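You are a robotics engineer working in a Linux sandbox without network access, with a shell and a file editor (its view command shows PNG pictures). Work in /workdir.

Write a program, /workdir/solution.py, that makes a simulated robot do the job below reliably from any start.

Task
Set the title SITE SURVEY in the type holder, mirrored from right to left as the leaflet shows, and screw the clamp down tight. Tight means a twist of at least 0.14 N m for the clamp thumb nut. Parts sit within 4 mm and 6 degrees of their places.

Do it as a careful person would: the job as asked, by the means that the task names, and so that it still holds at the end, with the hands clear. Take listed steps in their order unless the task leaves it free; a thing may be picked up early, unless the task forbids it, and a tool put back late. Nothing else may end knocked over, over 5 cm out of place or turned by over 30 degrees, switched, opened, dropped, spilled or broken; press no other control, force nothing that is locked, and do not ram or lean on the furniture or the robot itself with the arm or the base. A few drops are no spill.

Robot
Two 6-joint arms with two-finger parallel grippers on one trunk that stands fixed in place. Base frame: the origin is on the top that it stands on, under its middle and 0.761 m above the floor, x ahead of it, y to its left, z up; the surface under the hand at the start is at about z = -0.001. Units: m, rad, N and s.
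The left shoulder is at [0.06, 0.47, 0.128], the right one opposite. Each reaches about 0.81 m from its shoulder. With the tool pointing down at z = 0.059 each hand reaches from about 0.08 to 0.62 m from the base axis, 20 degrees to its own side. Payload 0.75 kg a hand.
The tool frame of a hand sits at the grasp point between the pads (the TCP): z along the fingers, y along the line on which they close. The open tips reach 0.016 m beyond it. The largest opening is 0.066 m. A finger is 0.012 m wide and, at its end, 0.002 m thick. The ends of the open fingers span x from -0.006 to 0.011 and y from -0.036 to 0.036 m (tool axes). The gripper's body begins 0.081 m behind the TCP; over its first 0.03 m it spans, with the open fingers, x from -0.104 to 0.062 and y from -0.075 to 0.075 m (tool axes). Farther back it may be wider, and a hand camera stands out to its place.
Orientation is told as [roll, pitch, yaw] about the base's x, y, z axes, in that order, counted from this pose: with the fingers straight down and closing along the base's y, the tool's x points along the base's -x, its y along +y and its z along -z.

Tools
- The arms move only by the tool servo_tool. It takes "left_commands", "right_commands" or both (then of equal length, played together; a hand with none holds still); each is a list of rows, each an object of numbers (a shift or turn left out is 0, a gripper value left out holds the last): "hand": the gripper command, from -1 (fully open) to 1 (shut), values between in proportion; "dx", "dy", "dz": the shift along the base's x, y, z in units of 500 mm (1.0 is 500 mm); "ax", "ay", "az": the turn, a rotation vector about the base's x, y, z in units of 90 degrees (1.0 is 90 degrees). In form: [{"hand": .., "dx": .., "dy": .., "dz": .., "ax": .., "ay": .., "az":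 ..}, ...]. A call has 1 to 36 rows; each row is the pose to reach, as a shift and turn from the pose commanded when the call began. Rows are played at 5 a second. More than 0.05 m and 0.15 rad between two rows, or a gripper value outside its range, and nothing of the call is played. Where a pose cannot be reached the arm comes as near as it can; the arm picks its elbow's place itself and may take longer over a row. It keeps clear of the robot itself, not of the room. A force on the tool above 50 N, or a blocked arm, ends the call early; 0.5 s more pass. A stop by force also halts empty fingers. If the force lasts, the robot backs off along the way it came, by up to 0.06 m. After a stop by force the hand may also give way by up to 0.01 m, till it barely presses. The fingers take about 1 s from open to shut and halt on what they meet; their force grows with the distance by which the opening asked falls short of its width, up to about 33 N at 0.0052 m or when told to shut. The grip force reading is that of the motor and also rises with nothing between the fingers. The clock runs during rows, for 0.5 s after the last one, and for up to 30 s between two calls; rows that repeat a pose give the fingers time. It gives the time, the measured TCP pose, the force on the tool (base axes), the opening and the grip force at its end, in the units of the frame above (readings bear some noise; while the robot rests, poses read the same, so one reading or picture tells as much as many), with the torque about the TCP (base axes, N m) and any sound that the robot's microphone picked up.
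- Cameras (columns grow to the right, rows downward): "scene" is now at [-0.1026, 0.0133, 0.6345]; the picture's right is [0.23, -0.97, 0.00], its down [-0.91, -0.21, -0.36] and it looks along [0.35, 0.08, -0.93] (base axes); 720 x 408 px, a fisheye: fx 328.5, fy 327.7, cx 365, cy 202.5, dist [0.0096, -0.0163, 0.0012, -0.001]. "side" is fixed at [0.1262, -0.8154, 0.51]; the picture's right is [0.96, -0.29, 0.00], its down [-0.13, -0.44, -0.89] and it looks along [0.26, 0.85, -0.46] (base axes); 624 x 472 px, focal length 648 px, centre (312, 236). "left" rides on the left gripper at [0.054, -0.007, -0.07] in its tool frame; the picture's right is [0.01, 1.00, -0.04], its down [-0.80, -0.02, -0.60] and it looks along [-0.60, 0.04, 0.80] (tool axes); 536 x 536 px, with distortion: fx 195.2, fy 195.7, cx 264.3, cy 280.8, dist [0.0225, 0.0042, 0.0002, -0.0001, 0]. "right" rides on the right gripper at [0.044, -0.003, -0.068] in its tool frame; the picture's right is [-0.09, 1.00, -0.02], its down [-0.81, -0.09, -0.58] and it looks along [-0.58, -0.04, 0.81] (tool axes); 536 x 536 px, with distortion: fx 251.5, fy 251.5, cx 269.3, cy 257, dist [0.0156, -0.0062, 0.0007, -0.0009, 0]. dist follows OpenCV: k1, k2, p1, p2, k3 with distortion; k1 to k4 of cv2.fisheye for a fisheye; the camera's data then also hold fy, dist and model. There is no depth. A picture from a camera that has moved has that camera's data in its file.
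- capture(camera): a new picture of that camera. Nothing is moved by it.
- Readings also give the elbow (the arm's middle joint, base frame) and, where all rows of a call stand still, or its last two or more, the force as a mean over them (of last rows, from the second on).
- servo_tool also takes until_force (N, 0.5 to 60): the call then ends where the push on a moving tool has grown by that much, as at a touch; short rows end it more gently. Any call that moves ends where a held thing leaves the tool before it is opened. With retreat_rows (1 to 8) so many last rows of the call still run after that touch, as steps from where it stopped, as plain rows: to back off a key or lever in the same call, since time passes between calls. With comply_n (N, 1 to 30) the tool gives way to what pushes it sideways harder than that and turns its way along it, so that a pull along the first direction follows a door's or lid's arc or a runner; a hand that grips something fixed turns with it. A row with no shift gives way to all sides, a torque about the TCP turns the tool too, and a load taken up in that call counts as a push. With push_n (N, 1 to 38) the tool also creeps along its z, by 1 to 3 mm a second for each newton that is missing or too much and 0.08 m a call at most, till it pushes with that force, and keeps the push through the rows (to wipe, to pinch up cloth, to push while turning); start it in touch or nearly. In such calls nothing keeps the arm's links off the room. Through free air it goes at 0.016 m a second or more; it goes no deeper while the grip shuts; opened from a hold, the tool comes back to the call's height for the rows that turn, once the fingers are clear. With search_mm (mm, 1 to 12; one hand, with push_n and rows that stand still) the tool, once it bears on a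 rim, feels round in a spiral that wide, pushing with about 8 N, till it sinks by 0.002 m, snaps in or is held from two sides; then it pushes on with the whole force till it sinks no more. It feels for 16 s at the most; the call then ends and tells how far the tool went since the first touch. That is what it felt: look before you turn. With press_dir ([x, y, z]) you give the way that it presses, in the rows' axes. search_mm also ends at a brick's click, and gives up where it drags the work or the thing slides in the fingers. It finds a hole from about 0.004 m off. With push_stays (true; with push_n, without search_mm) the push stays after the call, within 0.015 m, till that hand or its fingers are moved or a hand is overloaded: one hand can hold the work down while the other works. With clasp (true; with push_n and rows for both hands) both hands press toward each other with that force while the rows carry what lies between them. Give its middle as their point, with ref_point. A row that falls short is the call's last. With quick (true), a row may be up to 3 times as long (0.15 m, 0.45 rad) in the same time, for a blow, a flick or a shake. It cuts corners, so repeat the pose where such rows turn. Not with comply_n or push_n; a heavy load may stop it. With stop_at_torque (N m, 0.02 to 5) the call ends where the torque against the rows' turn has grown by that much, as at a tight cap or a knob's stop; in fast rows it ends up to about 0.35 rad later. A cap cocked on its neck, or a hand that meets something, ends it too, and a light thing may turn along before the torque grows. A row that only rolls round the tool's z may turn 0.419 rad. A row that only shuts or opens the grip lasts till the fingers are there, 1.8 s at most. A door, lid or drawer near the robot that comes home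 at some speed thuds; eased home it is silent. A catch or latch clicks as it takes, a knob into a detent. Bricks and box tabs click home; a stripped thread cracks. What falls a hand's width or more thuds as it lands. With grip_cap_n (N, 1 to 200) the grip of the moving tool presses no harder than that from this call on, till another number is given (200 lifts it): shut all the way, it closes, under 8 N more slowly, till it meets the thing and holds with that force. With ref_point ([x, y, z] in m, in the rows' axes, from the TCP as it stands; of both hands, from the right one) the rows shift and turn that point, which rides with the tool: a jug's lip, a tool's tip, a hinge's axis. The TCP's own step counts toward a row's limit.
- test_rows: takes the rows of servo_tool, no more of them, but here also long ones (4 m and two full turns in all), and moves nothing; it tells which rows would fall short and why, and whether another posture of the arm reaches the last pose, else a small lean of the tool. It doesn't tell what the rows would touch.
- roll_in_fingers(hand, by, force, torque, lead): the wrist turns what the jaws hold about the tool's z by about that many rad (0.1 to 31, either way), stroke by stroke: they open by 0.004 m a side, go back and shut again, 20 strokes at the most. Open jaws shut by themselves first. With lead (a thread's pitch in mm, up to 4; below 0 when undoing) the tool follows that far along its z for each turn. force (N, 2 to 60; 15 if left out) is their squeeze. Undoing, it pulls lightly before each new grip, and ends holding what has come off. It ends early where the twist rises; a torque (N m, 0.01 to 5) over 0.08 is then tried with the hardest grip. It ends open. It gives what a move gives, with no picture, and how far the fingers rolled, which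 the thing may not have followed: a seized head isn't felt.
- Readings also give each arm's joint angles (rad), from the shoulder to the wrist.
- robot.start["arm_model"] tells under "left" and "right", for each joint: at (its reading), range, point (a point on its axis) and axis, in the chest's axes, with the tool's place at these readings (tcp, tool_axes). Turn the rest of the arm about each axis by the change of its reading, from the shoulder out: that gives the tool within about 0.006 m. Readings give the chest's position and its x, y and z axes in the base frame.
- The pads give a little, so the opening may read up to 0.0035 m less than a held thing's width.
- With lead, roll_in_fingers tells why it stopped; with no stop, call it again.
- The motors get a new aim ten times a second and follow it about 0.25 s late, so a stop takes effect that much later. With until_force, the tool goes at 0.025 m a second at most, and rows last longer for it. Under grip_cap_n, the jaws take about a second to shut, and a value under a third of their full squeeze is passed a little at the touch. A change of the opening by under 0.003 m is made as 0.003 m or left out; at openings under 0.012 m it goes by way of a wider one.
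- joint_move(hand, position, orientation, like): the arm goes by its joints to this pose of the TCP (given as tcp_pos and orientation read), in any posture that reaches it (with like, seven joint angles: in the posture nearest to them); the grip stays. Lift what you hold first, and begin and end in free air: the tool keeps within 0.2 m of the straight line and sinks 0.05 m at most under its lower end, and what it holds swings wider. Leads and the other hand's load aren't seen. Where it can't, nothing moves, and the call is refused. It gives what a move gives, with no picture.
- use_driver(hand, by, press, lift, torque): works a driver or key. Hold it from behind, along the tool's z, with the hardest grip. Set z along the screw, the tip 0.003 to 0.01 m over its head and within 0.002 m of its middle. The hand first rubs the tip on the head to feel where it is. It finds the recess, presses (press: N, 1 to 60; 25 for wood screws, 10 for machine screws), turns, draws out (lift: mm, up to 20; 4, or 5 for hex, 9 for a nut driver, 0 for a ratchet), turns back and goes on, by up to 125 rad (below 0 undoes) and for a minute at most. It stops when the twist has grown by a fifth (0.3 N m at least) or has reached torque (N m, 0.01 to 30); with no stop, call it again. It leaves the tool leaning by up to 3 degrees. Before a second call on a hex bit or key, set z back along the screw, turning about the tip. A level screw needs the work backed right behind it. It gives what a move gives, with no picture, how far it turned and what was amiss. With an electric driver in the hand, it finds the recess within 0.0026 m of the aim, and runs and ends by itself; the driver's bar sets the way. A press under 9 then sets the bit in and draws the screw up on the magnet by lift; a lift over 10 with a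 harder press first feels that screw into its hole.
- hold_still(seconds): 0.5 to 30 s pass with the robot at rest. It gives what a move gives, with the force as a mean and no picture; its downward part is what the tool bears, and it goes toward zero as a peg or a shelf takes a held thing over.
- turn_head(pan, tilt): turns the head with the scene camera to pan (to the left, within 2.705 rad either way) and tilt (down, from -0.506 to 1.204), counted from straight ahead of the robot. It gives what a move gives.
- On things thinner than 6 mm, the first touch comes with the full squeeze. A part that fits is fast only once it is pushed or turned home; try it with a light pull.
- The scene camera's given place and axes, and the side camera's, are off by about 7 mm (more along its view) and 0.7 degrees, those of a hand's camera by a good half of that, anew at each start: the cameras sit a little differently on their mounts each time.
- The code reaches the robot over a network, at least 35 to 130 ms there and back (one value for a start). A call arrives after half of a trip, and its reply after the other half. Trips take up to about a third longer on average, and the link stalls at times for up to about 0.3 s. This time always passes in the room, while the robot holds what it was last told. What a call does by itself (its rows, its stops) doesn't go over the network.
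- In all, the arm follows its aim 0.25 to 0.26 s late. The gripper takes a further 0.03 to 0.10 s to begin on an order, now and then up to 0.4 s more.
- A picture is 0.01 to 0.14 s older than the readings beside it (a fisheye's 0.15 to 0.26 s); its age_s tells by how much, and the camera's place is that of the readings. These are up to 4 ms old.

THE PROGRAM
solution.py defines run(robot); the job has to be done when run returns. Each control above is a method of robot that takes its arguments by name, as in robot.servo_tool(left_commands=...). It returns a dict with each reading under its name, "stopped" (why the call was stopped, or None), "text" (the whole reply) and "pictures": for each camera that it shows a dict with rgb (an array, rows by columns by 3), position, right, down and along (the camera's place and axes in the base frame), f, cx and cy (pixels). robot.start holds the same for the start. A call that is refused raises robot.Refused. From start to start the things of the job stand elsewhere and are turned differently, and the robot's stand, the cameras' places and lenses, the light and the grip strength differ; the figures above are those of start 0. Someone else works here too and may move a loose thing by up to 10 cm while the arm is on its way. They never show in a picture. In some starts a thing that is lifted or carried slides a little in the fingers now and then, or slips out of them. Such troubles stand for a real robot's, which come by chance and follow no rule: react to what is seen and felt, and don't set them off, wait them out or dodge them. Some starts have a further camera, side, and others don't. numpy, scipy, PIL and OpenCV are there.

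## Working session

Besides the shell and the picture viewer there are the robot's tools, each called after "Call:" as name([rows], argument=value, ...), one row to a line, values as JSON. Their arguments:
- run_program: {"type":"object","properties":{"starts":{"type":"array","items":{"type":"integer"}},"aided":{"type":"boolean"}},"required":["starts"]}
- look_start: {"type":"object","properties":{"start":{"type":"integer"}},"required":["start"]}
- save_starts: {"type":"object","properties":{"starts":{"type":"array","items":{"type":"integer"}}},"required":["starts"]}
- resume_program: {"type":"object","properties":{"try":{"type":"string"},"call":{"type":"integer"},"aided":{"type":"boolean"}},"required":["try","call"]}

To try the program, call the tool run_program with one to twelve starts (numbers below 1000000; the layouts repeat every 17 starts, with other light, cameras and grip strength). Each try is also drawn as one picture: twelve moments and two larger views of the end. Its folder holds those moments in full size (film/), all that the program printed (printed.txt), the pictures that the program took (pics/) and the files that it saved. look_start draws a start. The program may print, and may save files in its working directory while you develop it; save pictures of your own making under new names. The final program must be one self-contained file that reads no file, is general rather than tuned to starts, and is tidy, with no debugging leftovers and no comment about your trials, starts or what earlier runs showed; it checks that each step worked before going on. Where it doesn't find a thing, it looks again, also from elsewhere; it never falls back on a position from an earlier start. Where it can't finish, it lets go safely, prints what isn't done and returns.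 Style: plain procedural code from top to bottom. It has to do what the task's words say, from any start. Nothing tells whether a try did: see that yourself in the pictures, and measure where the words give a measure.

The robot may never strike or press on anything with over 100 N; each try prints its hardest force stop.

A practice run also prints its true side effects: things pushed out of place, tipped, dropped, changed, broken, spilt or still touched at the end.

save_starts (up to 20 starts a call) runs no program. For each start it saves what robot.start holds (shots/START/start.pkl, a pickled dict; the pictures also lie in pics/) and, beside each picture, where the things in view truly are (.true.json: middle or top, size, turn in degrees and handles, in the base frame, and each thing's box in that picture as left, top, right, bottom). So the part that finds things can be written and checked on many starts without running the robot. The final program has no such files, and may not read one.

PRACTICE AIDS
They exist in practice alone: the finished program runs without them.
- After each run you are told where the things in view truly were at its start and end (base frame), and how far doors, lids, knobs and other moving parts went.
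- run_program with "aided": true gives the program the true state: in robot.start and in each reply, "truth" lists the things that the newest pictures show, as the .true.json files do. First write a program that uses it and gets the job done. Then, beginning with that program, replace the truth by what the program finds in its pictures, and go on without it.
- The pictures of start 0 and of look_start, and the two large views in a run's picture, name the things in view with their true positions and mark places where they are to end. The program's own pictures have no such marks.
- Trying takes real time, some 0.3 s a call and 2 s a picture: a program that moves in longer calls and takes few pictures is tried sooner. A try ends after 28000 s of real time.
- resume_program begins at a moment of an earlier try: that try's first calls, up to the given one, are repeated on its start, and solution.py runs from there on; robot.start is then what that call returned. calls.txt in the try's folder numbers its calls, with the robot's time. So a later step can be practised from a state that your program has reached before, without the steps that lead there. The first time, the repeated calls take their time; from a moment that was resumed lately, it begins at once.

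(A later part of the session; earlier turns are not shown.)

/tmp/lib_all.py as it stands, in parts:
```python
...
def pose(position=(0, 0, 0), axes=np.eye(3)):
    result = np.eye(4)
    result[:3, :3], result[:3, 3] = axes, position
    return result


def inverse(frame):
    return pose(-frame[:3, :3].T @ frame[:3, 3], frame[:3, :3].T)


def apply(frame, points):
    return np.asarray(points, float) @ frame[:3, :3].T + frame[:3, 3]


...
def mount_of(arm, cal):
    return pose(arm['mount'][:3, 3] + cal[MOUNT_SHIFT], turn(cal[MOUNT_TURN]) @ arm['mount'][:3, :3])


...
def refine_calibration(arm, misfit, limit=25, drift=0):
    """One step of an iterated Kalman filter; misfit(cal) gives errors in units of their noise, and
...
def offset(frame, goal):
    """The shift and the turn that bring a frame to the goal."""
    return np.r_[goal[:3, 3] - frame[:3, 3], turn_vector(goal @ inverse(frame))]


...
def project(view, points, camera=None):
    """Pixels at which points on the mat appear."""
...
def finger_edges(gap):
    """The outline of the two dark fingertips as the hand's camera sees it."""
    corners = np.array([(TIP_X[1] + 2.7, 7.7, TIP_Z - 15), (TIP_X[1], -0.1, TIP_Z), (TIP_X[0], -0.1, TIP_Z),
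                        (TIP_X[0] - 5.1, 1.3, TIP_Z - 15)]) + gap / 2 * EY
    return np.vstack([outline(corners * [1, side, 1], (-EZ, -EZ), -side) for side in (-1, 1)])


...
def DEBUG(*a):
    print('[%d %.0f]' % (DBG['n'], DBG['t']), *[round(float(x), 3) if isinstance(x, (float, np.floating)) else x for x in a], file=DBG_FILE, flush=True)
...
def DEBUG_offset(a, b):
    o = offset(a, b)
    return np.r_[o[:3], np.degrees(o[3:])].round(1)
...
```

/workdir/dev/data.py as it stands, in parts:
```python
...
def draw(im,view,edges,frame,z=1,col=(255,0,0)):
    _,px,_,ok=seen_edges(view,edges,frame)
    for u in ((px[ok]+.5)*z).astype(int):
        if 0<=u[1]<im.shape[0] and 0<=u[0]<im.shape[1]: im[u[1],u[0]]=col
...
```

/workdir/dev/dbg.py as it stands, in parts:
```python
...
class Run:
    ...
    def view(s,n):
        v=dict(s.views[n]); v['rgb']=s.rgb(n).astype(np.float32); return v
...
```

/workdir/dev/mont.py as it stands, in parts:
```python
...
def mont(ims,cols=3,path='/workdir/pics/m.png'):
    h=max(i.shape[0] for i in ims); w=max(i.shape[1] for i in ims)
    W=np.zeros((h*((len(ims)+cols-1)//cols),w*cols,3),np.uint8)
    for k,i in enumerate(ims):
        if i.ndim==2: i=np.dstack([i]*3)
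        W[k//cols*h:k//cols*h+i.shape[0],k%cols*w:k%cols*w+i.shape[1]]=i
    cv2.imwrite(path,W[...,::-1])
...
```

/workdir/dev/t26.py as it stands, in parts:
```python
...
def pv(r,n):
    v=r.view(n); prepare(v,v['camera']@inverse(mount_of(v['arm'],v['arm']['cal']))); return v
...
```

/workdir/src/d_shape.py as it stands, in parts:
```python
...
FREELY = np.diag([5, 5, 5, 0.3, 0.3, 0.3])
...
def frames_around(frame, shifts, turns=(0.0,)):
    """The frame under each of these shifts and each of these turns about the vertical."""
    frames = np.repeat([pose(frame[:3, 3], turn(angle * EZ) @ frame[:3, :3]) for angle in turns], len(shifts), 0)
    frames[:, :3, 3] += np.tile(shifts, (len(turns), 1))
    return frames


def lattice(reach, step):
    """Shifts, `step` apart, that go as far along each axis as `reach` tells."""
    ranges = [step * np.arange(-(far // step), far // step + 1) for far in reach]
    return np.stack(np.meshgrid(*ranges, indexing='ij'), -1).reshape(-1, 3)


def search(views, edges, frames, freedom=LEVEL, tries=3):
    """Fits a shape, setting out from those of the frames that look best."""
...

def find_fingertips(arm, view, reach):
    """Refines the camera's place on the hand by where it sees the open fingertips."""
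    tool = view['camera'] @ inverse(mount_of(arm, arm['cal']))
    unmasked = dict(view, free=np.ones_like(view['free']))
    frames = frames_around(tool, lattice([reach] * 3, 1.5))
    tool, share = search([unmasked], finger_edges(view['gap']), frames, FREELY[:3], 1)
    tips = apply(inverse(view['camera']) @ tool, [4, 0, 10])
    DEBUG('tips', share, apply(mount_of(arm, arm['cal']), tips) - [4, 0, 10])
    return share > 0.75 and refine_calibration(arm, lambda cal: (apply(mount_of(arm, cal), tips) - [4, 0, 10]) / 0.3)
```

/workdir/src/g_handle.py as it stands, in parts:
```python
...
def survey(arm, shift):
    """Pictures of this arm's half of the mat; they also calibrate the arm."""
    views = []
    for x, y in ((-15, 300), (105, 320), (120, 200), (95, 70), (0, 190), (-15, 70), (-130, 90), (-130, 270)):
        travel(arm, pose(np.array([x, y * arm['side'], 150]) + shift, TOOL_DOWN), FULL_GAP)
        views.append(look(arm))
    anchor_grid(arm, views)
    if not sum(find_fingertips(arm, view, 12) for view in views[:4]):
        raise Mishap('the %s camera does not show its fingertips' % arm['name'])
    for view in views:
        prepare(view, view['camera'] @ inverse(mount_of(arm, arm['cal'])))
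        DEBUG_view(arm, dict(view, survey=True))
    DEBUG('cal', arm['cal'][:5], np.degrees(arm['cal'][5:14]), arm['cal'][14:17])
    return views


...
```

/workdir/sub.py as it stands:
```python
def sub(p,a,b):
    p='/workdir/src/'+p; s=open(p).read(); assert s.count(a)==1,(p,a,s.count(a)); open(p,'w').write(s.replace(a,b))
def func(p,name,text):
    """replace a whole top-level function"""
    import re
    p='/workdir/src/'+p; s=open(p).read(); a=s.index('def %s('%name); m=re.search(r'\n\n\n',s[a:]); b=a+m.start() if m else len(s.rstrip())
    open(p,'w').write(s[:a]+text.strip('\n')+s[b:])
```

```bash
cd /workdir && cat sub.py dev/dbg.py dev/t25.py dev/t26.py dev/t30.py; ls runs | tail -12; nproc; free -g | head -2
```

```text
def sub(p,a,b):
    p='/workdir/src/'+p; s=open(p).read(); assert s.count(a)==1,(p,a,s.count(a)); open(p,'w').write(s.replace(a,b))
def func(p,name,text):
    """replace a whole top-level function"""
    import re
    p='/workdir/src/'+p; s=open(p).read(); a=s.index('def %s('%name); m=re.search(r'\n\n\n',s[a:]); b=a+m.start() if m else len(s.rstrip())
    open(p,'w').write(s[:a]+text.strip('\n')+s[b:])
import sys,glob,pickle,numpy as np,cv2,time
from mont import mont
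src=''.join(open(f).read() for f in sorted(glob.glob('/workdir/src/[a-m]_*.py')))+open('/workdir/src/debug.py').read()
open('/tmp/lib_all.py','w').write(src)
exec(compile(src,'/tmp/lib_all.py','exec'))
class Run:
    def __init__(s,run,start):
        s.dir=glob.glob(f'/workdir/runs/{int(run):03d}_start{start}')[0]
        s.D=pickle.load(open(s.dir+'/dbg.pkl','rb'))
        s.files=[f for f in sorted(glob.glob(s.dir+'/pics/*.png'),key=lambda f:int(f.split('/')[-1].split('_')[0])) if ('left' in f or 'right' in f) and '/000_' not in f]
        s.views={v['n']:v for v in s.D.get('views',[])}
        s.n0=min(s.views) if s.views else 1
    def rgb(s,n): return np.ascontiguousarray(cv2.imread(s.files[n-s.n0])[...,::-1])
    def view(s,n):
        v=dict(s.views[n]); v['rgb']=s.rgb(n).astype(np.float32); return v
if __name__=='__main__':
    r=Run(sys.argv[1],sys.argv[2]); z=float(sys.argv[3])
    ims=[cv2.resize(r.rgb(int(n)),None,fx=z,fy=z,interpolation=cv2.INTER_AREA) for n in sys.argv[4:]]
    for i,n in zip(ims,sys.argv[4:]): cv2.putText(i,n,(5,20),0,0.6,(255,0,0),2)
    mont(ims,max(1,int(3/z)))
DBG_FILE=sys.stdout
from data import *
import re
def first_place(s):
    l=[l for l in open('/workdir/runs/019_start%d/log.txt'%s) if 'inspect' in l][0]
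    return np.array([float(x) for x in re.search(r'inspect \[(.*?)\]',l).group(1).split()])
def crop(v,place,half=55,z=2.8,E=None,F=None):
    u=project(v,place).astype(int)
    im=cv2.resize(v['rgb'].astype(np.uint8),None,fx=z,fy=z,interpolation=cv2.INTER_CUBIC)
    if E is not None: draw(im,v,E,F,z)
    return cv2.getRectSubPix(im,(int(2*half*z),)*2,(int(u[0]*z),int(u[1]*z)))
if __name__=='__main__':
  ims=[]
  for s in (2,3,13):
    r=Run(19,s)
    for n in range(13,18): ims.append(crop(r.view(n),first_place(s)))
  mont(ims,5)
from t25 import *
def pv(r,n):
    v=r.view(n); prepare(v,v['camera']@inverse(mount_of(v['arm'],v['arm']['cal']))); return v
def job_at(r,n):
    cs=[(int(re.match(r'\[(\d+)',l).group(1)),int(l.split()[-1])) for l in open(r.dir+'/log.txt') if 'checkpoint' in l]
    return pickle.loads(r.D['checkpoints'][[c for m,c in cs if m<n][-1]])
def tru(r,n,F):
    DBG['truth']=r.D['truths'][n]; DBG.pop('board',None)
    for m in r.D['truths']:
        for t in r.D['truths'][m]:
            if t['name']=='type job board' and (m<=n or 'board' not in DBG): DBG['board']=t['centre']
    return DEBUG_truth(r.views[n]['arm'],F)
if __name__=='__main__':
  ims=[]
  for s in (0,1,2,3,4):
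    r=Run(19,s)
    for l in open(r.dir+'/log.txt'):
        if ' SET ' not in l: continue
        n=int(re.match(r'\[(\d+)',l).group(1)); job=job_at(r,n); kind=ORDER[len(job['mounted'])]
        if kind!=' ' and s not in (0,1): continue
        boxes=obstacles(dict(job,parts=[]))[3:]
        V=[dict(pv(r,m),boxes=boxes) for m in (n-1,n)]
        job['holder'],hs=fit([dict(v,boxes=boxes+[(job['holder']@next_seat(job),SIZES[kind])]) for v in V], edges_of(HOLDER), job['holder'], LEVEL / [5, 5, 1, 1, 1, 30], (2, 1, 0.6))
        slot=job['holder']@next_seat(job)
        F,sh=search(V,edges_of(kind),frames_around(slot, lattice([3, 3, 2], 1)),FREELY * [1, 1, 0.3, 0.2, 0.2, 1])
        G,sg=search(V,edges_of(kind),frames_around(slot, lattice([0, 5, 0], 0.5)),np.diag([0.15,5,0.15,0.005,0.005,0.005]),2)
        print(s,n,repr(kind),'%.2f | %.2f'%(hs,sh),DEBUG_offset(slot,F),'%.2f'%sg,DEBUG_offset(slot,G),tru(r,n,slot))
        if kind==' ': ims+=[crop(v,slot[:3,3],45,3.2,edges_of(kind)[unhidden(v,apply(G,edges_of(kind)[:,:3]))],G) for v in V]
  mont(ims,5)
from t26 import *
ims=[]
for s,n in ((2,211),(24,132)):
    r=Run(22,s); job=job_at(r,n); job['parts']=[]; F=job['holder']@seat_of(11)
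    for v in among(job,[pv(r,m) for m in (n-1,n)]):
        E=edges_of(BAR); im=cv2.resize(v['rgb'].astype(np.uint8),None,fx=2,fy=2,interpolation=cv2.INTER_CUBIC); draw(im,v,E[unhidden(v,apply(F,E[:,:3]))],F,2)
        ims.append(im[100:760,380:700])
mont(ims,4)
019_start3
019_start4
020_start2
021_start2
022_start0
022_start13
022_start2
022_start22
022_start23
022_start24
022_start25
022_start3
2
               total        used        free      shared  buff/cache   available
Mem:               3           0           3           0           0           3
```

```bash
cd /workdir && for s in 22 23; do echo == $s; grep -a '\] tips\|\] cal\|MISHAP' runs/022_start$s/log.txt | sed 's/  */ /g' | cut -c1-220; done
```

```text
== 22
[8 22] tips 0.976 [ 0.43 3.47 -0.59]
[8 22] tips 0.977 [ 0.04 0.01 -0.02]
[8 22] tips 0.974 [ 0. 0.01 -0.04]
[8 22] tips 0.977 [ 0.03 0.01 -0.04]
[8 22] cal [390.78 3.12 -0.43 -0.03 0.98] [ 0.01 -0.16 0.39 -0.47 0.43 1.2 -0.06 0.09 0.02] [-4.64 -6.2 -0.45]
[16 41] tips 0.97 [ 0.54 -3.04 -0.98]
[16 41] tips 0.97 [ 0.02 0. -0.04]
[16 41] tips 0.97 [ 0.01 0.01 -0.03]
[16 41] tips 0.971 [ 0.01 0.01 -0.01]
[16 41] cal [397.47 0.64 0.42 -0.03 0.99] [ 0.01 -0.17 -0.1 -0.11 -1.28 0.31 0.09 -0.05 0.01] [ 0.06 3.1 -2.43]
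[70 320] MISHAP the right arm was stopped: stopped in row 7 (right hand): the held thing left the tool; the commanded pose is now the measured one
[78 341] tips 0.962 [-0.3 -0.1 -0.01]
[78 341] tips 0.944 [-0.28 -0.11 -0.03]
[78 341] tips 0.957 [-0.27 -0.11 -0.02]
[78 341] tips 0.959 [-0.27 -0.11 0.01]
[78 341] cal [396.86 1.08 -0.28 -0.03 0.99] [ 0.04 -0.02 -0.07 0.05 -1.16 0.06 0.02 -0.11 -0.08] [ 0.11 3.16 -2.25]
[86 361] tips 0.928 [-0.06 -0.46 0.02]
[86 361] tips 0.91 [-0.07 -0.47 0.05]
[86 361] tips 0.885 [-0.06 -0.47 0.04]
[86 361] tips 0.857 [-0.06 -0.47 0.09]
[86 361] cal [392.15 2.86 -0.9 -0.03 0.98] [-0.02 -0.28 0.74 -0.62 0.08 1.79 0.04 -0.09 0.17] [-5.04 -6.18 -0.72]
[99 418] MISHAP the part 'R' is no longer where it was
[107 441] tips 0.953 [-0.28 -0.14 -0.02]
[107 441] tips 0.951 [-0.27 -0.14 -0.01]
[107 441] tips 0.952 [-0.28 -0.14 -0.03]
[107 441] tips 0.94 [-0.26 -0.15 -0.01]
[107 441] cal [396.9 1.03 -0.62 -0.03 0.99] [ 0.04 0.02 -0.09 0.05 -1.21 -0.03 0. -0.08 -0.08] [ 0.09 3.22 -2.25]
[115 460] tips 0.83 [-0.02 -0.48 0.08]
[115 460] tips 0.79 [ 0.14 -0.45 0.09]
[115 460] tips 0.786 [ 0.02 -0.47 0.15]
[115 460] tips 0.768 [ 0.04 -0.48 0.25]
[115 460] cal [392.1 2.73 -0.74 -0.03 0.98] [-0.02 -0.29 0.77 -0.62 0.1 1.98 0.05 -0.13 0.16] [-5.03 -6. -0.78]
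[174 704] MISHAP the part 'bar' did not go onto the stud
[185 733] tips 0.73 [ 0.07 -0.54 0.33]
[185 733] tips 0.729 [ 0.04 -0.56 0.36]
[185 733] tips 0.734 [ 0.03 -0.55 0.37]
[185 733] tips 0.731 [ 0.06 -0.56 0.37]
[185 733] MISHAP the left camera does not show its fingertips
[193 752] tips 0.725 [ 0.04 -0.56 0.26]
[193 752] tips 0.694 [ 0.07 -0.56 0.49]
[193 752] tips 0.739 [ 0.06 -0.55 0.28]
[193 752] tips 0.723 [ 0.02 -0.56 0.4 ]
[193 752] MISHAP the left camera does not show its fingertips
[201 772] tips 0.725 [ 0.04 -0.56 0.4 ]
[201 772] tips 0.725 [ 0.05 -0.57 0.44]
[201 772] tips 0.734 [ 0.09 -0.53 0.38]
[201 772] tips 0.726 [ 0.06 -0.56 0.48]
[201 772] MISHAP the left camera does not show its fingertips
== 23
[8 23] tips 0.93 [ 1.8 1.15 -2.35]
[8 23] tips 0.952 [ 0.02 0.01 -0.13]
[8 23] tips 0.94 [-0.02 -0. 0.01]
[8 23] tips 0.937 [ 0. -0. 0.04]
[8 23] cal [375.86 142.47 -5.34 0.09 0.97] [ 0.02 0.07 0.13 -3.22 1.86 1.51 -0.01 0.09 0.02] [-0.7 -1.49 3.73]
[16 45] tips 0.967 [-5.43 -1.27 -0.06]
[16 45] tips 0.959 [-0.2 0.15 -0.04]
[16 45] tips 0.969 [-0.11 0.09 -0.01]
[16 45] tips 0.878 [-0.04 0.04 -0.07]
[16 45] cal [374.56 136.76 -5.39 0.08 0.97] [ 0. 0.06 0.45 0.76 -0.87 0.04 -0.07 0.1 -0.07] [-3.65 1.65 1.39]
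[84 374] MISHAP the part 'U' is no longer where it was
[92 399] tips 0.879 [-0.36 0.09 -0.17]
[92 399] tips 0.881 [-0.36 0.09 -0.16]
[92 399] tips 0.862 [-0.34 0.09 -0.15]
[92 399] tips 0.869 [-0.34 0.1 -0.06]
[92 399] cal [376.2 143.01 -3.51 0.09 0.97] [ 0.02 0.07 -0.05 -3.24 2.39 1.44 -0.01 -0.04 0.01] [-0.92 -1.3 3.93]
[100 421] tips 0.969 [-0.1 0.07 0.09]
[100 421] tips 0.968 [-0.08 0.05 0.05]
[100 421] tips 0.971 [-0.07 0.04 -0. ]
[100 421] tips 0.952 [-0.04 0.03 0.02]
[100 421] cal [374.81 136.04 -4.84 0.07 0.97] [ 0.02 0. 0.56 0.73 -0.78 0.08 -0.1 0.04 0.03] [-3.57 1.54 1.39]
[147 679] MISHAP the part 'bar' was not found
[155 700] tips 0.841 [-0.32 0.1 -0.13]
[155 700] tips 0.845 [-0.29 0.11 -0.2 ]
[155 700] tips 0.836 [-0.3 0.12 -0.25]
[155 700] tips 0.817 [-0.28 0.13 -0.16]
[155 700] cal [376.38 142.95 -3.69 0.09 0.97] [ 0.02 0.08 -0.04 -3.25 2.38 1.37 -0.01 -0.04 0.01] [-0.91 -1.36 3.99]
[163 722] tips 0.959 [-0.18 0.14 0.02]
[163 722] tips 0.952 [-0.15 0.14 -0.05]
[163 722] tips 0.916 [-0.14 0.13 -0.04]
[163 722] tips 0.879 [-0.13 0.12 -0.02]
[163 722] cal [376.16 135.19 -3.52 0.07 0.97] [-0.01 -0.06 0.02 0.49 -0.65 0.31 -0.04 0.44 -0.02] [-3.91 1.29 1.26]
[200 912] MISHAP the part 'bar' did not go onto the stud
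[211 946] tips 0.81 [-0.42 0.17 0.12]
[211 946] tips 0.797 [-0.42 0.14 0.03]
[211 946] tips 0.804 [-0.32 0.2 -0.37]
[211 946] tips 0.766 [-0.42 0.17 -0.05]
[211 946] cal [376.23 142.76 -3.69 0.09 0.97] [ 0.03 0.08 -0.04 -3.24 2.39 1.25 -0.01 -0.04 -0.06] [-0.91 -1.46 4.01]
[219 968] tips 0.935 [-0.22 0.2 0.09]
[219 968] tips 0.924 [-0.18 0.18 0.04]
[219 968] tips 0.93 [-0.17 0.19 -0.02]
[219 968] tips 0.886 [-0.17 0.2 -0.03]
[219 968] cal [376.16 135.54 -4.81 0.07 0.97] [ 0.01 -0.02 0.31 0.51 -0.82 0.41 -0.06 0.28 -0.01] [-3.95 1.26 1.27]
[246 1095] MISHAP the part 'bar' was not found
[254 1122] tips 0.747 [-0.45 0.18 0.03]
[254 1122] tips 0.767 [-0.43 0.19 -0.01]
[254 1122] tips 0.739 [-0.44 0.18 -0.15]
[254 1122] tips 0.733 [-0.47 0.18 -0.05]
[254 1122] cal [376.28 142.85 -3.72 0.09 0.97] [ 0.03 0.08 -0.05 -3.23 2.38 1.22 -0.01 -0.02 -0.05] [-0.92 -1.48 4.01]
[262 1143] tips 0.915 [-0.17 0.18 0.01]
[262 1143] tips 0.909 [-0.14 0.18 -0.04]
[262 1143] tips 0.924 [-0.15 0.17 0. ]
[262 1143] tips 0.893 [-0.14 0.16 -0.01]
[262 1143] cal [376.16 135.83 -4.78 0.07 0.97] [ 0.01 -0.02 0.29 0.51 -0.81 0.45 -0.06 0.29 -0.02] [-3.92 1.22 1.28]
[264 1162] MISHAP the part 'bar' was not found
[272 1186] tips 0.733 [-0.46 0.2 -0.05]
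[272 1186] tips 0.746 [-0.44 0.18 -0.11]
[272 1186] tips 0.742 [-0.44 0.19 -0.21]
[272 1186] tips 0.738 [-0.43 0.19 -0.17]
[272 1186] MISHAP the left camera does not show its fingertips
```

```bash
cd /workdir/dev && cat > t31.py <<'E'
from t26 import *
ims=[]
for s,ns in ((22,(1,79,108,178)),(23,(1,85,148,247))):
    r=Run(22,s)
    for n in ns:
        v=pv(r,n); a=v['arm']
        print(s,n,a['name'],'gap',v['gap'],np.degrees(a['cal'][17:20]),np.degrees(np.sqrt(np.diag(a['cal_cov'])[17:20])),a['cal'][14:17],'scale %.4f'%a['cal'][4])
        tool=v['camera']@inverse(mount_of(a,a['cal']))
        v['free'][:]=1
        im=cv2.resize(v['rgb'].astype(np.uint8),None,fx=5,fy=5,interpolation=cv2.INTER_CUBIC); draw(im,v,finger_edges(v['gap']),tool,5)
        if n==1: c=[project(v,apply(tool,[4,sd*33,10])).astype(int)*5 for sd in (-1,1)]
        ims.append(np.vstack([cv2.getRectSubPix(im,(300,300),(int(u[0]),int(u[1]))) for u in c]))
mont(ims,4)
E
python3 t31.py
```

```text
22 1 left gap 66.0 [-0.18 -0.2  -0.01] [0.11 0.11 0.45] [-4.64 -6.2  -0.45] scale 0.9836
22 79 left gap 66.0 [-0.21  0.09  0.5 ] [0.01 0.01 0.43] [-5.04 -6.18 -0.72] scale 0.9847
22 108 left gap 66.0 [-0.21  0.08  0.7 ] [0.01 0.01 0.42] [-5.03 -6.   -0.78] scale 0.9848
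22 178 left gap 66.0 [-0.23  0.07  0.73] [0.01 0.01 0.42] [-5.02 -6.04 -0.83] scale 0.9854
23 1 left gap 66.10000000000001 [-0.02  0.38 -0.04] [0.1  0.1  0.45] [-0.7  -1.49  3.73] scale 0.9718
23 85 left gap 65.5 [ 0.15  0.23 -0.15] [0.01 0.01 0.43] [-0.92 -1.3   3.93] scale 0.9707
23 148 left gap 65.5 [ 0.14  0.23 -0.23] [0.01 0.01 0.43] [-0.91 -1.36  3.99] scale 0.9709
23 247 left gap 66.10000000000001 [ 0.13  0.23 -0.36] [0.01 0.01 0.42] [-0.92 -1.48  4.01] scale 0.9708
```

View /workdir/pics/m.png

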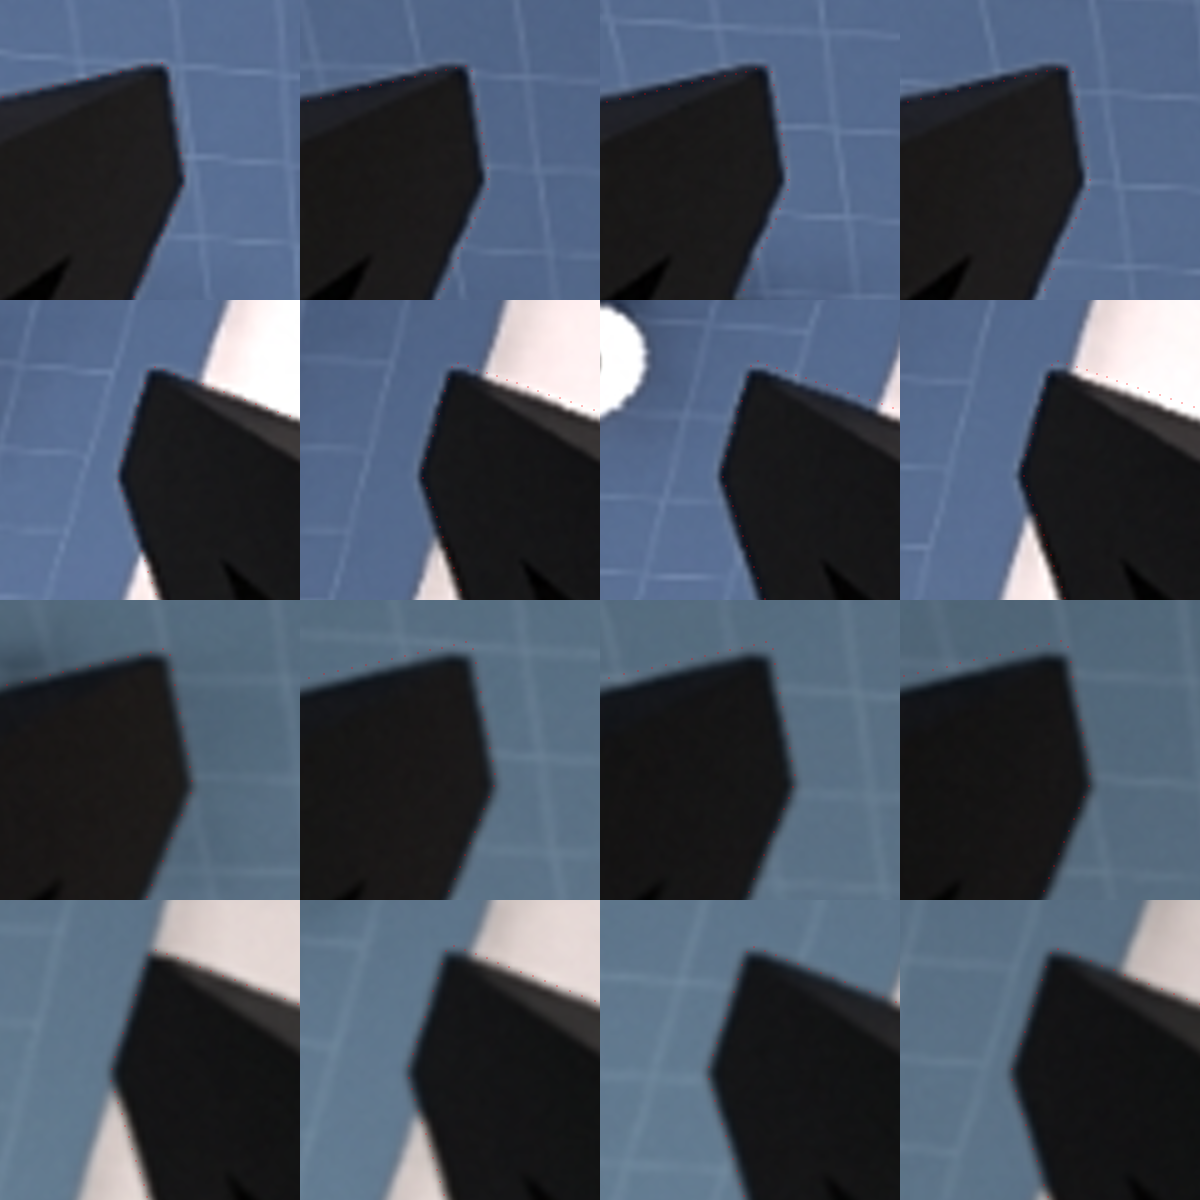

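```bash
cd /workdir && cp -r src old/src_v3 && python3 - <<'E'
from sub import *
func('d_shape.py','find_fingertips','''
def find_fingertips(arm, view):
    """Refines the camera's place on the hand by where it sees the open fingertips."""
    tool, tips, ways = view['camera'] @ inverse(mount_of(arm, arm['cal'])), pose([4, 0, 10]), [0, 1, 2, 5]
    unmasked = dict(view, free=np.ones_like(view['free']))
    frames = frames_around(tool, lattice([12, 12, 12], 1.5))
    tool, share = search([unmasked], finger_edges(view['gap']), frames, FREELY[ways], 1)
    seen = inverse(view['camera']) @ tool @ tips
    DEBUG('tips', share, DEBUG_offset(tips, mount_of(arm, arm['cal']) @ seen))
    return share > 0.75 and refine_calibration(
        arm, lambda cal: offset(tips, mount_of(arm, cal) @ seen)[ways] / [0.3, 0.3, 0.3, 0.002])
''')
sub('g_handle.py','find_fingertips(arm, view, 12)','find_fingertips(arm, view)')
E
cd dev; cat > t31.py <<'E'
from t26 import *
for s,ns in ((22,(1,2,9,10,79,108,178)),(23,(1,2,9,10,85,148,247)),(0,(1,2,9,10)),(24,(1,2,9,10))):
    r=Run(22,s)
    for n in ns:
        v=pv(r,n); a=v['arm']
        print(s,n,end=' '); ok=find_fingertips(a,v); print('     ',ok,np.degrees(a['cal'][17:20]))
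E
python3 t31.py | paste - - | sed 's/  */ /g'
```

```text
22 1 [0 0] tips 0.974 [ 0. 0. 0. 0. 0. -0.]	[0 0] grid chi 0 0.002
 True [-0.18 -0.2 0. ]	22 2 [0 0] tips 0.979 [ 0. -0. -0. 0. -0. -0.]
[0 0] grid chi 0 0.002	 True [-0.18 -0.2 0.02]
22 9 [0 0] tips 0.97 [-0. -0. 0. -0. 0. -0.]	[0 0] grid chi 0 0.003
 True [0.03 0.14 0.02]	22 10 [0 0] tips 0.971 [ 0. -0. -0. -0. 0. -0.]
[0 0] grid chi 0 0.001	 True [0.03 0.14 0.02]
22 79 [0 0] tips 0.977 [-0. -0.3 -0. -0. -0. 0.5]	[0 0] grid chi 0 0.584
 True [-0.21 0.09 0.03]	22 108 [0 0] tips 0.972 [-0. -0.2 -0.1 -0. -0. 0.7]
[0 0] grid chi 0 0.877	 True [-0.21 0.08 0.04]
22 178 [0 0] tips 0.975 [-0.1 -0.3 -0.1 0. -0. 0.7]	[0 0] grid chi 0 1.057
 True [-0.23 0.07 0.04]	23 1 [0 0] tips 0.962 [-0. -0.1 0.1 0. 0. -0.2]
[0 0] grid chi 0 0.065	 True [-0.02 0.38 0.15]
23 2 [0 0] tips 0.974 [ 0. -0.1 -0.1 0. 0. -0.2]	[0 0] grid chi 0 0.046
 True [-0.02 0.38 0.11]	23 9 [0 0] tips 0.974 [-0.1 -0. 0.1 0. 0. -0.1]
[0 0] grid chi 0 0.049	 True [ 0.3 -0.29 0.05]
23 10 [0 0] tips 0.973 [-0.1 -0. -0. 0. 0. -0.2]	[0 0] grid chi 0 0.04
 True [ 0.3 -0.29 0.08]	23 85 [0 0] tips 0.966 [-0.3 -0.1 -0. -0. -0. -0.4]
[0 0] grid chi 0 0.505	 True [0.15 0.23 0.22]
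23 148 [0 0] tips 0.964 [-0.3 -0.1 -0. 0. -0. -0.5]	[0 0] grid chi 0 0.526
 True [0.14 0.23 0.22]	23 247 [0 0] tips 0.965 [-0.4 -0.1 0.2 0. 0. -0.6]
[0 0] grid chi 0 1.073	 True [0.13 0.24 0.2 ]
0 1 [0 0] tips 0.896 [-0.1 0.1 0.2 -0. 0. 0.3]	[0 0] grid chi 0 0.213
 True [ 0.02 0.64 -0.33]	0 2 [0 0] tips 0.978 [-0. 0. -0. 0. -0. 0.2]
[0 0] grid chi 0 0.058	 True [ 0.02 0.64 -0.27]
0 9 [0 0] tips 0.905 [ 0. -0.2 0. 0. 0. -0.5]	[0 0] grid chi 0 0.313
 True [ 0.65 -0.37 0.39]	0 10 [0 0] tips 0.969 [ 0. -0.2 -0. 0. 0. -0.5]
[0 0] grid chi 0 0.352	 True [ 0.65 -0.37 0.41]
24 1 [0 0] tips 0.97 [-0. 0.1 0. -0. -0. 0.3]	[0 0] grid chi 0 0.183
 True [ 0.1 0.25 -0.28]	24 2 [0 0] tips 0.977 [ 0. 0.1 -0. -0. -0. 0.3]
[0 0] grid chi 0 0.163	 True [ 0.1 0.25 -0.27]
24 9 [0 0] tips 0.906 [ 0. -0. 0. -0. 0. -0.]	[0 0] grid chi 0 0.002
 True [ 0.17 -0.04 0.16]	24 10 [0 0] tips 0.974 [ 0. -0. -0. -0. 0. 0.]
[0 0] grid chi 0 0.004	 True [ 0.17 -0.04 0.12]
```

```bash
cd /workdir && W=170 ./lg 22 24 | awk -F'[][ ]' '$2>=146' | head -150
```

```text
[146 729] refit 0.853 [-0.2 0 0 0 0 0.]
[146 729] nut 30.57 0.812 TRUE clamp thumb nut [0.3 -0.9 1.1] yaw -67 tilt 0
[146 732] grip [4 0.3 20.9] 18.4 0.09
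[146 732] twist -2.3 0.02 18.4
[146 733] twist -2.0 0.03 18.4
[146 734] twist -1.7 0.04 18.4
[146 735] twist -1.4 0.0 18.4
[146 736] twist -1.1 0.03 18.4
[146 736] twist -0.8 0.02 18.4
[146 738] twist -0.5 0.02 18.4
[146 738] twist -0.2 0.0 18.4
[146 739] twist 0.1 -0.01 18.4
[146 740] twist 0.4 -0.04 18.4
[146 741] twist 0.7 0.01 18.4
[146 742] twist 1.0 -0.07 18.4
[146 742] twist 1.3 0.01 18.4
[146 743] twist 1.6 0.07 18.4
[146 744] twist 1.9 0.05 18.4
[146 745] twist 2.2 0.05 18.4
[146 746] twist 2.5 0.07 18.4
[147 750] refit 0.898 [-0.2 0.2 0 0 0 -0.]
[147 750] nut 29.704 0.855 TRUE clamp thumb nut [0.3 -0.1 1.] yaw 0 tilt 0
[147 751] grip [4.8 -0.3 21.1] 19.6 0.09
[147 752] twist -2.3 0.02 19.6
[147 753] twist -2.0 0.04 19.6
[147 754] twist -1.7 0.05 19.6
[147 754] twist -1.4 -0.01 19.6
[147 755] twist -1.1 0.02 19.6
[147 756] twist -0.8 0.04 19.6
[147 757] twist -0.5 0.03 19.6
[147 758] twist -0.2 -0.01 19.6
[147 759] twist 0.1 0.01 19.6
[147 759] twist 0.4 0.02 19.6
[147 760] twist 0.7 0.02 19.6
[147 761] twist 1.0 0.01 19.6
[147 762] twist 1.3 0.02 19.6
[147 763] twist 1.6 0.06 19.6
[147 764] twist 1.9 0.08 19.6
[147 764] twist 2.0 0.08 19.6
[147 765] twist 2.1 0.08 19.6
[147 766] twist 2.2 0.07 19.6
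[147 767] twist 2.5 0.02 19.6
[148 772] refit 0.891 [-0.3 0.4 0 0 0 -0.2]
[148 772] nut 29.196 0.835 TRUE clamp thumb nut [0.2 -0.3 0.4] yaw 69 tilt 0
[148 773] grip [3.3 -0.1 20.9] 18.4 0.09
[148 774] twist -2.3 0.04 18.4
[148 774] twist -2.0 0.02 18.4
[148 775] twist -1.7 0.06 18.4
[148 776] twist -1.4 0.02 18.4
[148 777] twist -1.1 -0.01 18.4
[148 778] twist -0.8 -0.01 18.4
[148 778] twist -0.5 0.0 18.4
[148 779] twist -0.2 -0.02 18.4
[148 780] twist 0.1 0.05 18.4
[148 781] twist 0.4 0.0 18.4
[148 782] twist 0.7 -0.01 18.4
[148 783] twist 1.0 0.0 18.4
[148 784] twist 1.3 -0.01 18.4
[148 784] twist 1.6 -0.02 18.4
[148 785] twist 1.9 0.05 18.4
[148 786] twist 2.2 0.04 18.4
[148 787] twist 2.5 0.04 18.4
[149 791] refit 0.902 [-0.4 0.4 0 0 0 -0.1]
[149 791] nut 28.601 0.866 TRUE clamp thumb nut [0.5 -0.2 -0.1] yaw 137 tilt 0
[149 793] grip [2.4 0.3 21.] 19.6 0.09
[149 794] twist -2.3 0.05 19.6
[149 794] twist -2.0 0.04 19.6
[149 795] twist -1.7 0.04 19.6
[149 796] twist -1.4 -0.01 19.6
[149 797] twist -1.1 0.01 19.6
[149 798] twist -0.8 -0.01 19.6
[149 799] twist -0.5 -0.01 19.6
[149 799] twist -0.2 -0.01 19.6
[149 800] twist 0.1 -0.01 19.6
[149 801] twist 0.4 -0.01 19.6
[149 802] twist 0.7 -0.03 19.6
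[149 803] twist 1.0 0.01 19.6
[149 804] twist 1.3 0.03 19.6
[149 805] twist 1.6 0.2 19.6
[149 805] twist 1.7 0.25 19.5
[150 808] refit 0.836 [-0.2 0.7 0 0 0 -0.1]
[150 808] nut 28.587 0.874 TRUE clamp thumb nut [0.3 -0.6 -0.] yaw 256 tilt 0
[150 808] checkpoint 638
[150 808] MOVE 'nut' left cost 0.439 lean [0 0.] j3 [2.14 1.04] opening 38.0 [-199.7 113.97 4.] to [-19.12 -51.28 39.]
[151 816] relocate 'nut' 0.97 [-0.1 0 0 0 0 -4.8]
[152 818] relocate 'nut' 0.925 [0 0.2 0 0 0 0.3]
[152 820] gripped 21.038 22.0 18.8 [-0.7 -0.5 -0.9 -0.1 0.4 0.]
[153 820] seat 0.944 [-0.7 0.2 0.5 0.2 -0.8 -0.] moved [-0.9 -0.4 0 0 0 0.]
[154 824] hold 0.921 [0 0 0 0 -0.1 -0.] at [-18.7 -51.2 54.4 -0.1 0.1 -59.9] gap 19.8 TRUE clamp thumb nut [0.5 -0.6 0.6] yaw 265 tilt 0
[155 825] hold 0.949 [0 0 0 0 0 -0.] at [-18.8 -50.9 44.8 0.1 0.1 -60.1] gap 19.8 TRUE clamp thumb nut [-0.5 -0.8 0.7] yaw 264 tilt 1
[155 825] refit 0.932 [-0.4 0.5 0 0 0 -0.2]
[155 832] lower [0 0.1 0 -0.1 0.1 0.] [4.3, -6.7, 1.0]
[155 833] lower [0 0.3 -1.1 -0.1 0.1 0.] [3.5, -6.4, 0.7]
[155 834] lower [0.3 0.1 -5 -0.1 0.1 0.] [-3.8, 5.4, 1.7]
[156 834] hold 0.941 [0 0 -0.1 0 -0.1 0.] at [-19.2 -51.5 34.2 0 -0.1 -60.2] gap 19.8 TRUE clamp thumb nut [-0.1 -0.2 0.6] yaw 264 tilt 0
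[156 838] started [-0.2 -0.4 -5.5 -0.2 -0.4 -78.6] [7.8, -13.4, 2.7]
[158 845] refit 0.846 [-0.4 0.5 0 0 0 -0.3]
[158 845] SET 'nut' 0.98 [0.1 -0.1 7.1 0 0 0.] False TRUE clamp thumb nut [0.2 -0.3 0.4] yaw 186 tilt 0
[158 845] checkpoint 669
[159 855] refit 0.797 [-0.3 0.3 0 0 0 -0.2]
[159 855] nut 34.531 0.916 TRUE clamp thumb nut [-0.2 0 0.4] yaw 185 tilt 0
[160 857] refit 0.842 [-0.3 0.3 0 0 0 -0.2]
[160 857] nut 34.525 0.866 TRUE clamp thumb nut [-0.1 0 0.4] yaw 186 tilt 0
[160 859] grip [3.1 0.2 19.7] 19.1 0.09
[160 860] twist -2.3 -0.02 19.1
[160 861] twist -2.0 0.05 19.1
[160 862] twist -1.7 0.03 19.1
[160 863] twist -1.4 -0.01 19.1
[160 864] twist -1.1 0.02 19.1
[160 864] twist -0.8 0.02 19.1
[160 865] twist -0.5 -0.01 19.1
[160 866] twist -0.2 0.0 18.9
[160 867] twist 0.1 -0.03 18.9
[160 868] twist 0.4 -0.02 18.9
[160 869] twist 0.7 0.0 18.9
[160 870] twist 1.0 -0.01 18.9
[160 870] twist 1.3 -0.01 18.9
[160 871] twist 1.6 0.01 18.9
[160 872] twist 1.9 0.05 18.9
[160 873] twist 2.2 0.04 18.9
[160 874] twist 2.5 0.02 18.9
[161 878] refit 0.843 [-0.4 0.3 0 0 0 -0.3]
[161 878] nut 33.637 0.837 TRUE clamp thumb nut [0 0 0.2] yaw 256 tilt 0
[161 881] grip [3.4 0 19.9] 19.5 0.09
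[161 882] twist -2.3 0.02 19.5
[161 882] twist -2.0 0.04 19.5
[161 883] twist -1.7 -0.01 19.5
[161 884] twist -1.4 0.03 19.5
[161 885] twist -1.1 0.03 19.5
[161 886] twist -0.8 -0.01 19.5
[161 887] twist -0.5 0.0 19.5
[161 888] twist -0.2 0.0 19.5
[161 888] twist 0.1 0.04 19.5
[161 889] twist 0.4 0.0 19.3
[161 890] twist 0.7 0.01 19.3
[161 891] twist 1.0 0.03 19.3
[161 892] twist 1.3 0.0 19.3
[161 893] twist 1.6 0.01 19.3
[161 894] twist 1.9 -0.01 19.3
[161 894] twist 2.2 0.02 19.3
[161 895] twist 2.5 0.05 19.3
[162 900] refit 0.868 [-0.4 0.3 0 0 0 -0.3]
[162 900] nut 32.867 0.851 TRUE clamp thumb nut [0 0 -0.1] yaw -35 tilt 0
[162 902] grip [3.6 0.1 22.2] 18.9 0.09
[162 902] twist -2.3 0.02 18.9
[162 903] twist -2.0 0.05 18.9
[162 904] twist -1.7 0.06 18.9
[162 905] twist -1.4 -0.01 18.9
[162 906] twist -1.1 -0.01 18.7
[162 907] twist -0.8 0.01 18.7
```

```bash
cd /workdir && W=200 ./lg 22 13 | head -70
```

```text
[16 42] holder 0.921 [0 -0.1 0 0 0 0.]
[16 42] bar [0.55, 0.78, 0.55, 0.78] [-103.6 -14.3 10.6 0 0.3 -175.7] 0.171
[16 42] stock bar(-103,-14) nut(-190,-167) T(-156,38) R(-106,-144) nut(-105,103) S(-93,-268) E(-91,-195) E(-53,-320) L(-45,-274) Y(-18,196) U(0,300) V(12,-150) S(81,-292) A(95,-165) (95,208)
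[16 42] strays 33 1.23(-184,214) 0.26(-220,-408) 0.25(-84,-20) 0.25(-98,400) 0.25(12,96) 0.23(16,-94) 0.22(-176,-144) 0.22(152,-386) missing ['I']
[21 70] tumbled I 0.775 [-0.01 -0.01 0.84 0.84 -0.09 -0.09 -0.3 -0.3]
[21 70] inspect [-184 214 6.] 0.938 ('I', array([-185.5, 214.9, -1.8, -80.6, -46.9, 45.3]), 'TRUE i [3.4 4.9 -0.1] yaw 194 tilt 90')
[21 70] checkpoint 49
[21 70] MOVE 'S' right cost 0.35 lean [0 0.] j3 [2.13 1.01] opening 37.0 [-93.98 -268.67 11.6] to [10.47 -75.03 21.]
[22 89] relocate 'S' 0.874 [-0.2 0 0 0 0 -0.9]
[23 91] relocate 'S' 0.876 [0.1 -0.1 0 0 0 -0.]
[23 94] gripped 20.375 21.0 17.1 [0.1 0 -0.4 0.1 0.1 -0.2]
[24 94] seat 0.884 [0.2 0.2 -0.8 0 -0.1 0.2] moved [0.3 0.1 0 0.1 -0.1 -0.4]
[25 100] hold 0.879 [0 0 0.1 0 -0.2 0.] at [6.5 -69.3 55.5 -0.1 0.1 179.9] gap 19.8 TRUE s [-0.4 -0.2 -0.4] yaw 0 tilt 0
[26 102] hold 0.882 [0 0 0 0 -0.2 -0.] at [9.6 -71.9 33.1 0 0 179.7] gap 19.8 TRUE s [-0.5 -0.7 0.5] yaw 0 tilt 0
[26 102] refit 0.92 [-0.1 -0.1 0 0 0 0.]
[26 105] step [-0.1 6.2 2 -0.1 0.2 0.3] [-3.8, -3.4, 0.9]
[26 106] step [-0.1 6.7 0.8 0 0.2 0.2] [1.3, 3.9, 2.7]
[26 107] step [0 1.1 0.4 0.3 -0.2 0.] [7.8, 14.9, 0.4]
[26 107] pushed 0.403
[28 118] refit 0.847 [0.2 0 0 0 0 0.1]
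[28 118] SET 'S' 0.824 [0 -0.1 0.1 0 0 -0.] 0.898 TRUE s [-0.7 0.3 0.3] yaw 0 tilt 0
[28 118] checkpoint 74
[28 118] MOVE 'I' left cost 0.505 lean [1.12 0.] j3 [2.4 0.87] opening 32.0 [-185.48 214.91 -1.79] to [-140 -110 4.5]
[29 125] relocate 'I' 0.788 [0.3 -0.3 0 0 0 0.4]
[30 127] relocate 'I' 0.544 [1.4 -0.9 0 0 0 0.3]
[30 130] gripped 20.361 21.0 14.4 [-0.6 0.6 -0.4 0.1 -0.2 -0.]
[31 130] seat 0.493 [-1 0.1 -0.8 0.1 0 -0.2] moved [0.2 -0.3 0 0 -0.1 0.1]
[32 136] hold 0.481 [0 0 0 0 -0.1 0.] at [-138.8 -110.5 59.5 -41.8 100.7 -100.8] gap 19.8 TRUE i [3.1 -4 -0.6] yaw -58 tilt 90
[33 138] hold 0.638 [0.1 0 0.1 0 -0.1 -0.] at [-138.9 -109.5 13.8 -41.7 100.7 -100.8] gap 19.8 TRUE i [3.2 -3.8 0.4] yaw -59 tilt 90
[33 139] down [1.4 -0.4 -0.5 0 -0.1 0.1]
[33 139] down [1.4 -0.4 -0.5 0 -0.1 0.1]
[33 139] down [1.4 -0.4 -0.5 0 -0.1 0.1]
[34 142] relocate 'I' 0.881 [1.6 -1.8 0 0 0 -0.4]
[34 142] MOVE 'I' right cost 3.263 lean [45 45.] j3 [1.85 1.88] opening 37.0 [-137.02 -112.1 4.5] to [-140 -110 11.6]
[35 158] relocate 'I' 0.658 [-1.4 1.5 0 0 0 0.2]
[36 160] relocate 'I' 0.0 [2 -2 0 0 0 -4.6]
[36 160] MISHAP the part 'I' is no longer where it was
[36 160] checkpoint 97
[52 204] holder 0.909 [0.3 -0.2 0 0 0 0.1]
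[52 204] bar [0.62, 0.86, 0.62, 0.86] [-103.7 -14.3 10.5 0 -0.5 -175.6] 0.329
[52 204] stock bar(-103,-14) nut(-190,-167) T(-156,38) R(-106,-144) nut(-105,104) E(-91,-195) E(-53,-320) L(-45,-274) Y(-18,196) U(0,300) V(12,-150) S(81,-292) (95,208) A(95,-165)
[52 204] strays 33 1.16(-138,-110) 0.33(-176,-146) 0.26(-164,382) 0.25(-102,400) 0.22(-222,-406) 0.22(14,98) 0.22(-38,-30) 0.21(-38,16) missing ['I']
[54 219] refit 0.856 [0.2 0.1 0 0 0 0.]
[54 219] SET 'I' 0.415 [0 -3.3 0 0 0 0.] 0.153 TRUE s [-0.7 -8.6 0.4] yaw 0 tilt 0
[59 235] tumbled I 0.805 [-0.29 -0.29 -0.21 -0.21 -0.21 -0.21 0.72 0.72]
[59 235] inspect [-138 -110 12.] 0.93 ('I', array([-137.2, -111.7, 4.4, -41 , 101.4, -100.6]), 'TRUE i [-0.8 0.9 -0.3] yaw -52 tilt 90')
[59 235] checkpoint 149
[59 235] MOVE 'I' right cost 3.278 lean [45.26 45.] j3 [1.85 1.88] opening 37.0 [-137.15 -111.72 4.41] to [-140 -110 11.6]
[60 243] relocate 'I' 0.6 [-1.3 1.3 0 0 0 0.3]
[61 244] relocate 'I' 0.0 [2 2 0 0 0 4.6]
[61 244] MISHAP the part 'I' is no longer where it was
[61 244] checkpoint 153
[77 289] holder 0.924 [0.2 -0.2 0 0 0 0.2]
[77 289] bar [0.51, 0.72, 0.51, 0.72] [-103.7 -14.2 10.4 0 0 -175.7] 0.007
[77 289] stock bar(-103,-14) nut(-190,-166) R(-106,-144) nut(-105,103) E(-91,-195) E(-53,-319) L(-45,-274) Y(-18,196) U(0,300) V(12,-150) S(81,-292) (95,208) A(95,-165)
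[77 289] strays 33 1.16(-138,-110) 0.62(-158,40) 0.29(-176,-144) 0.27(-176,-188) 0.27(-122,-58) 0.26(-86,10) 0.25(-220,-410) 0.23(-36,-36) missing ['I', 'T']
[79 305] refit 0.858 [0.2 0.1 0 0 0 0.]
[79 305] SET 'I' 0.431 [-0.1 -3.4 0 0 0 0.] 0.216 TRUE s [-0.6 -8.5 0.4] yaw 0 tilt 0
[84 321] tumbled I 0.821 [-0.2 -0.2 -0.13 -0.13 -0.27 -0.27 0.69 0.69]
[84 321] tumbled T 0.859 [0.18 0.12 0.22 0.26 -0.02 -0.01 0 -0.03]
[84 321] inspect [-138 -110 12.] 0.938 ('I', array([-137.2, -111.7, 4.4, -41.2, 101 , -100.9]), 'TRUE i [-0.7 0.9 -0.3] yaw -52 tilt 90')
[89 355] inspect [-158 40 12.] 0.0 ('T', array([-156.7, 37.9, 11.6, 0 , 0 , 15.6]), 'TRUE t [-0.7 -2.4 -0.4] yaw 16 tilt 0')
[89 355] checkpoint 217
[89 355] MOVE 'I' right cost 3.261 lean [44.97 45.] j3 [1.85 1.88] opening 37.0 [-137.21 -111.75 4.39] to [-140 -110 11.6]
[90 371] relocate 'I' 0.63 [-1.3 1.2 0 0 0 0.7]
[91 372] relocate 'I' 0.0 [2 0 0 0 0 -4.6]
[91 372] MISHAP the part 'I' is no longer where it was
[91 372] checkpoint 223
[107 417] holder 0.922 [0.2 -0.2 0 0 0 0.1]
[107 417] bar [0.55, 0.78, 0.55, 0.78] [-103.7 -14.2 10.6 0 0.4 -175.7] 0.274
```

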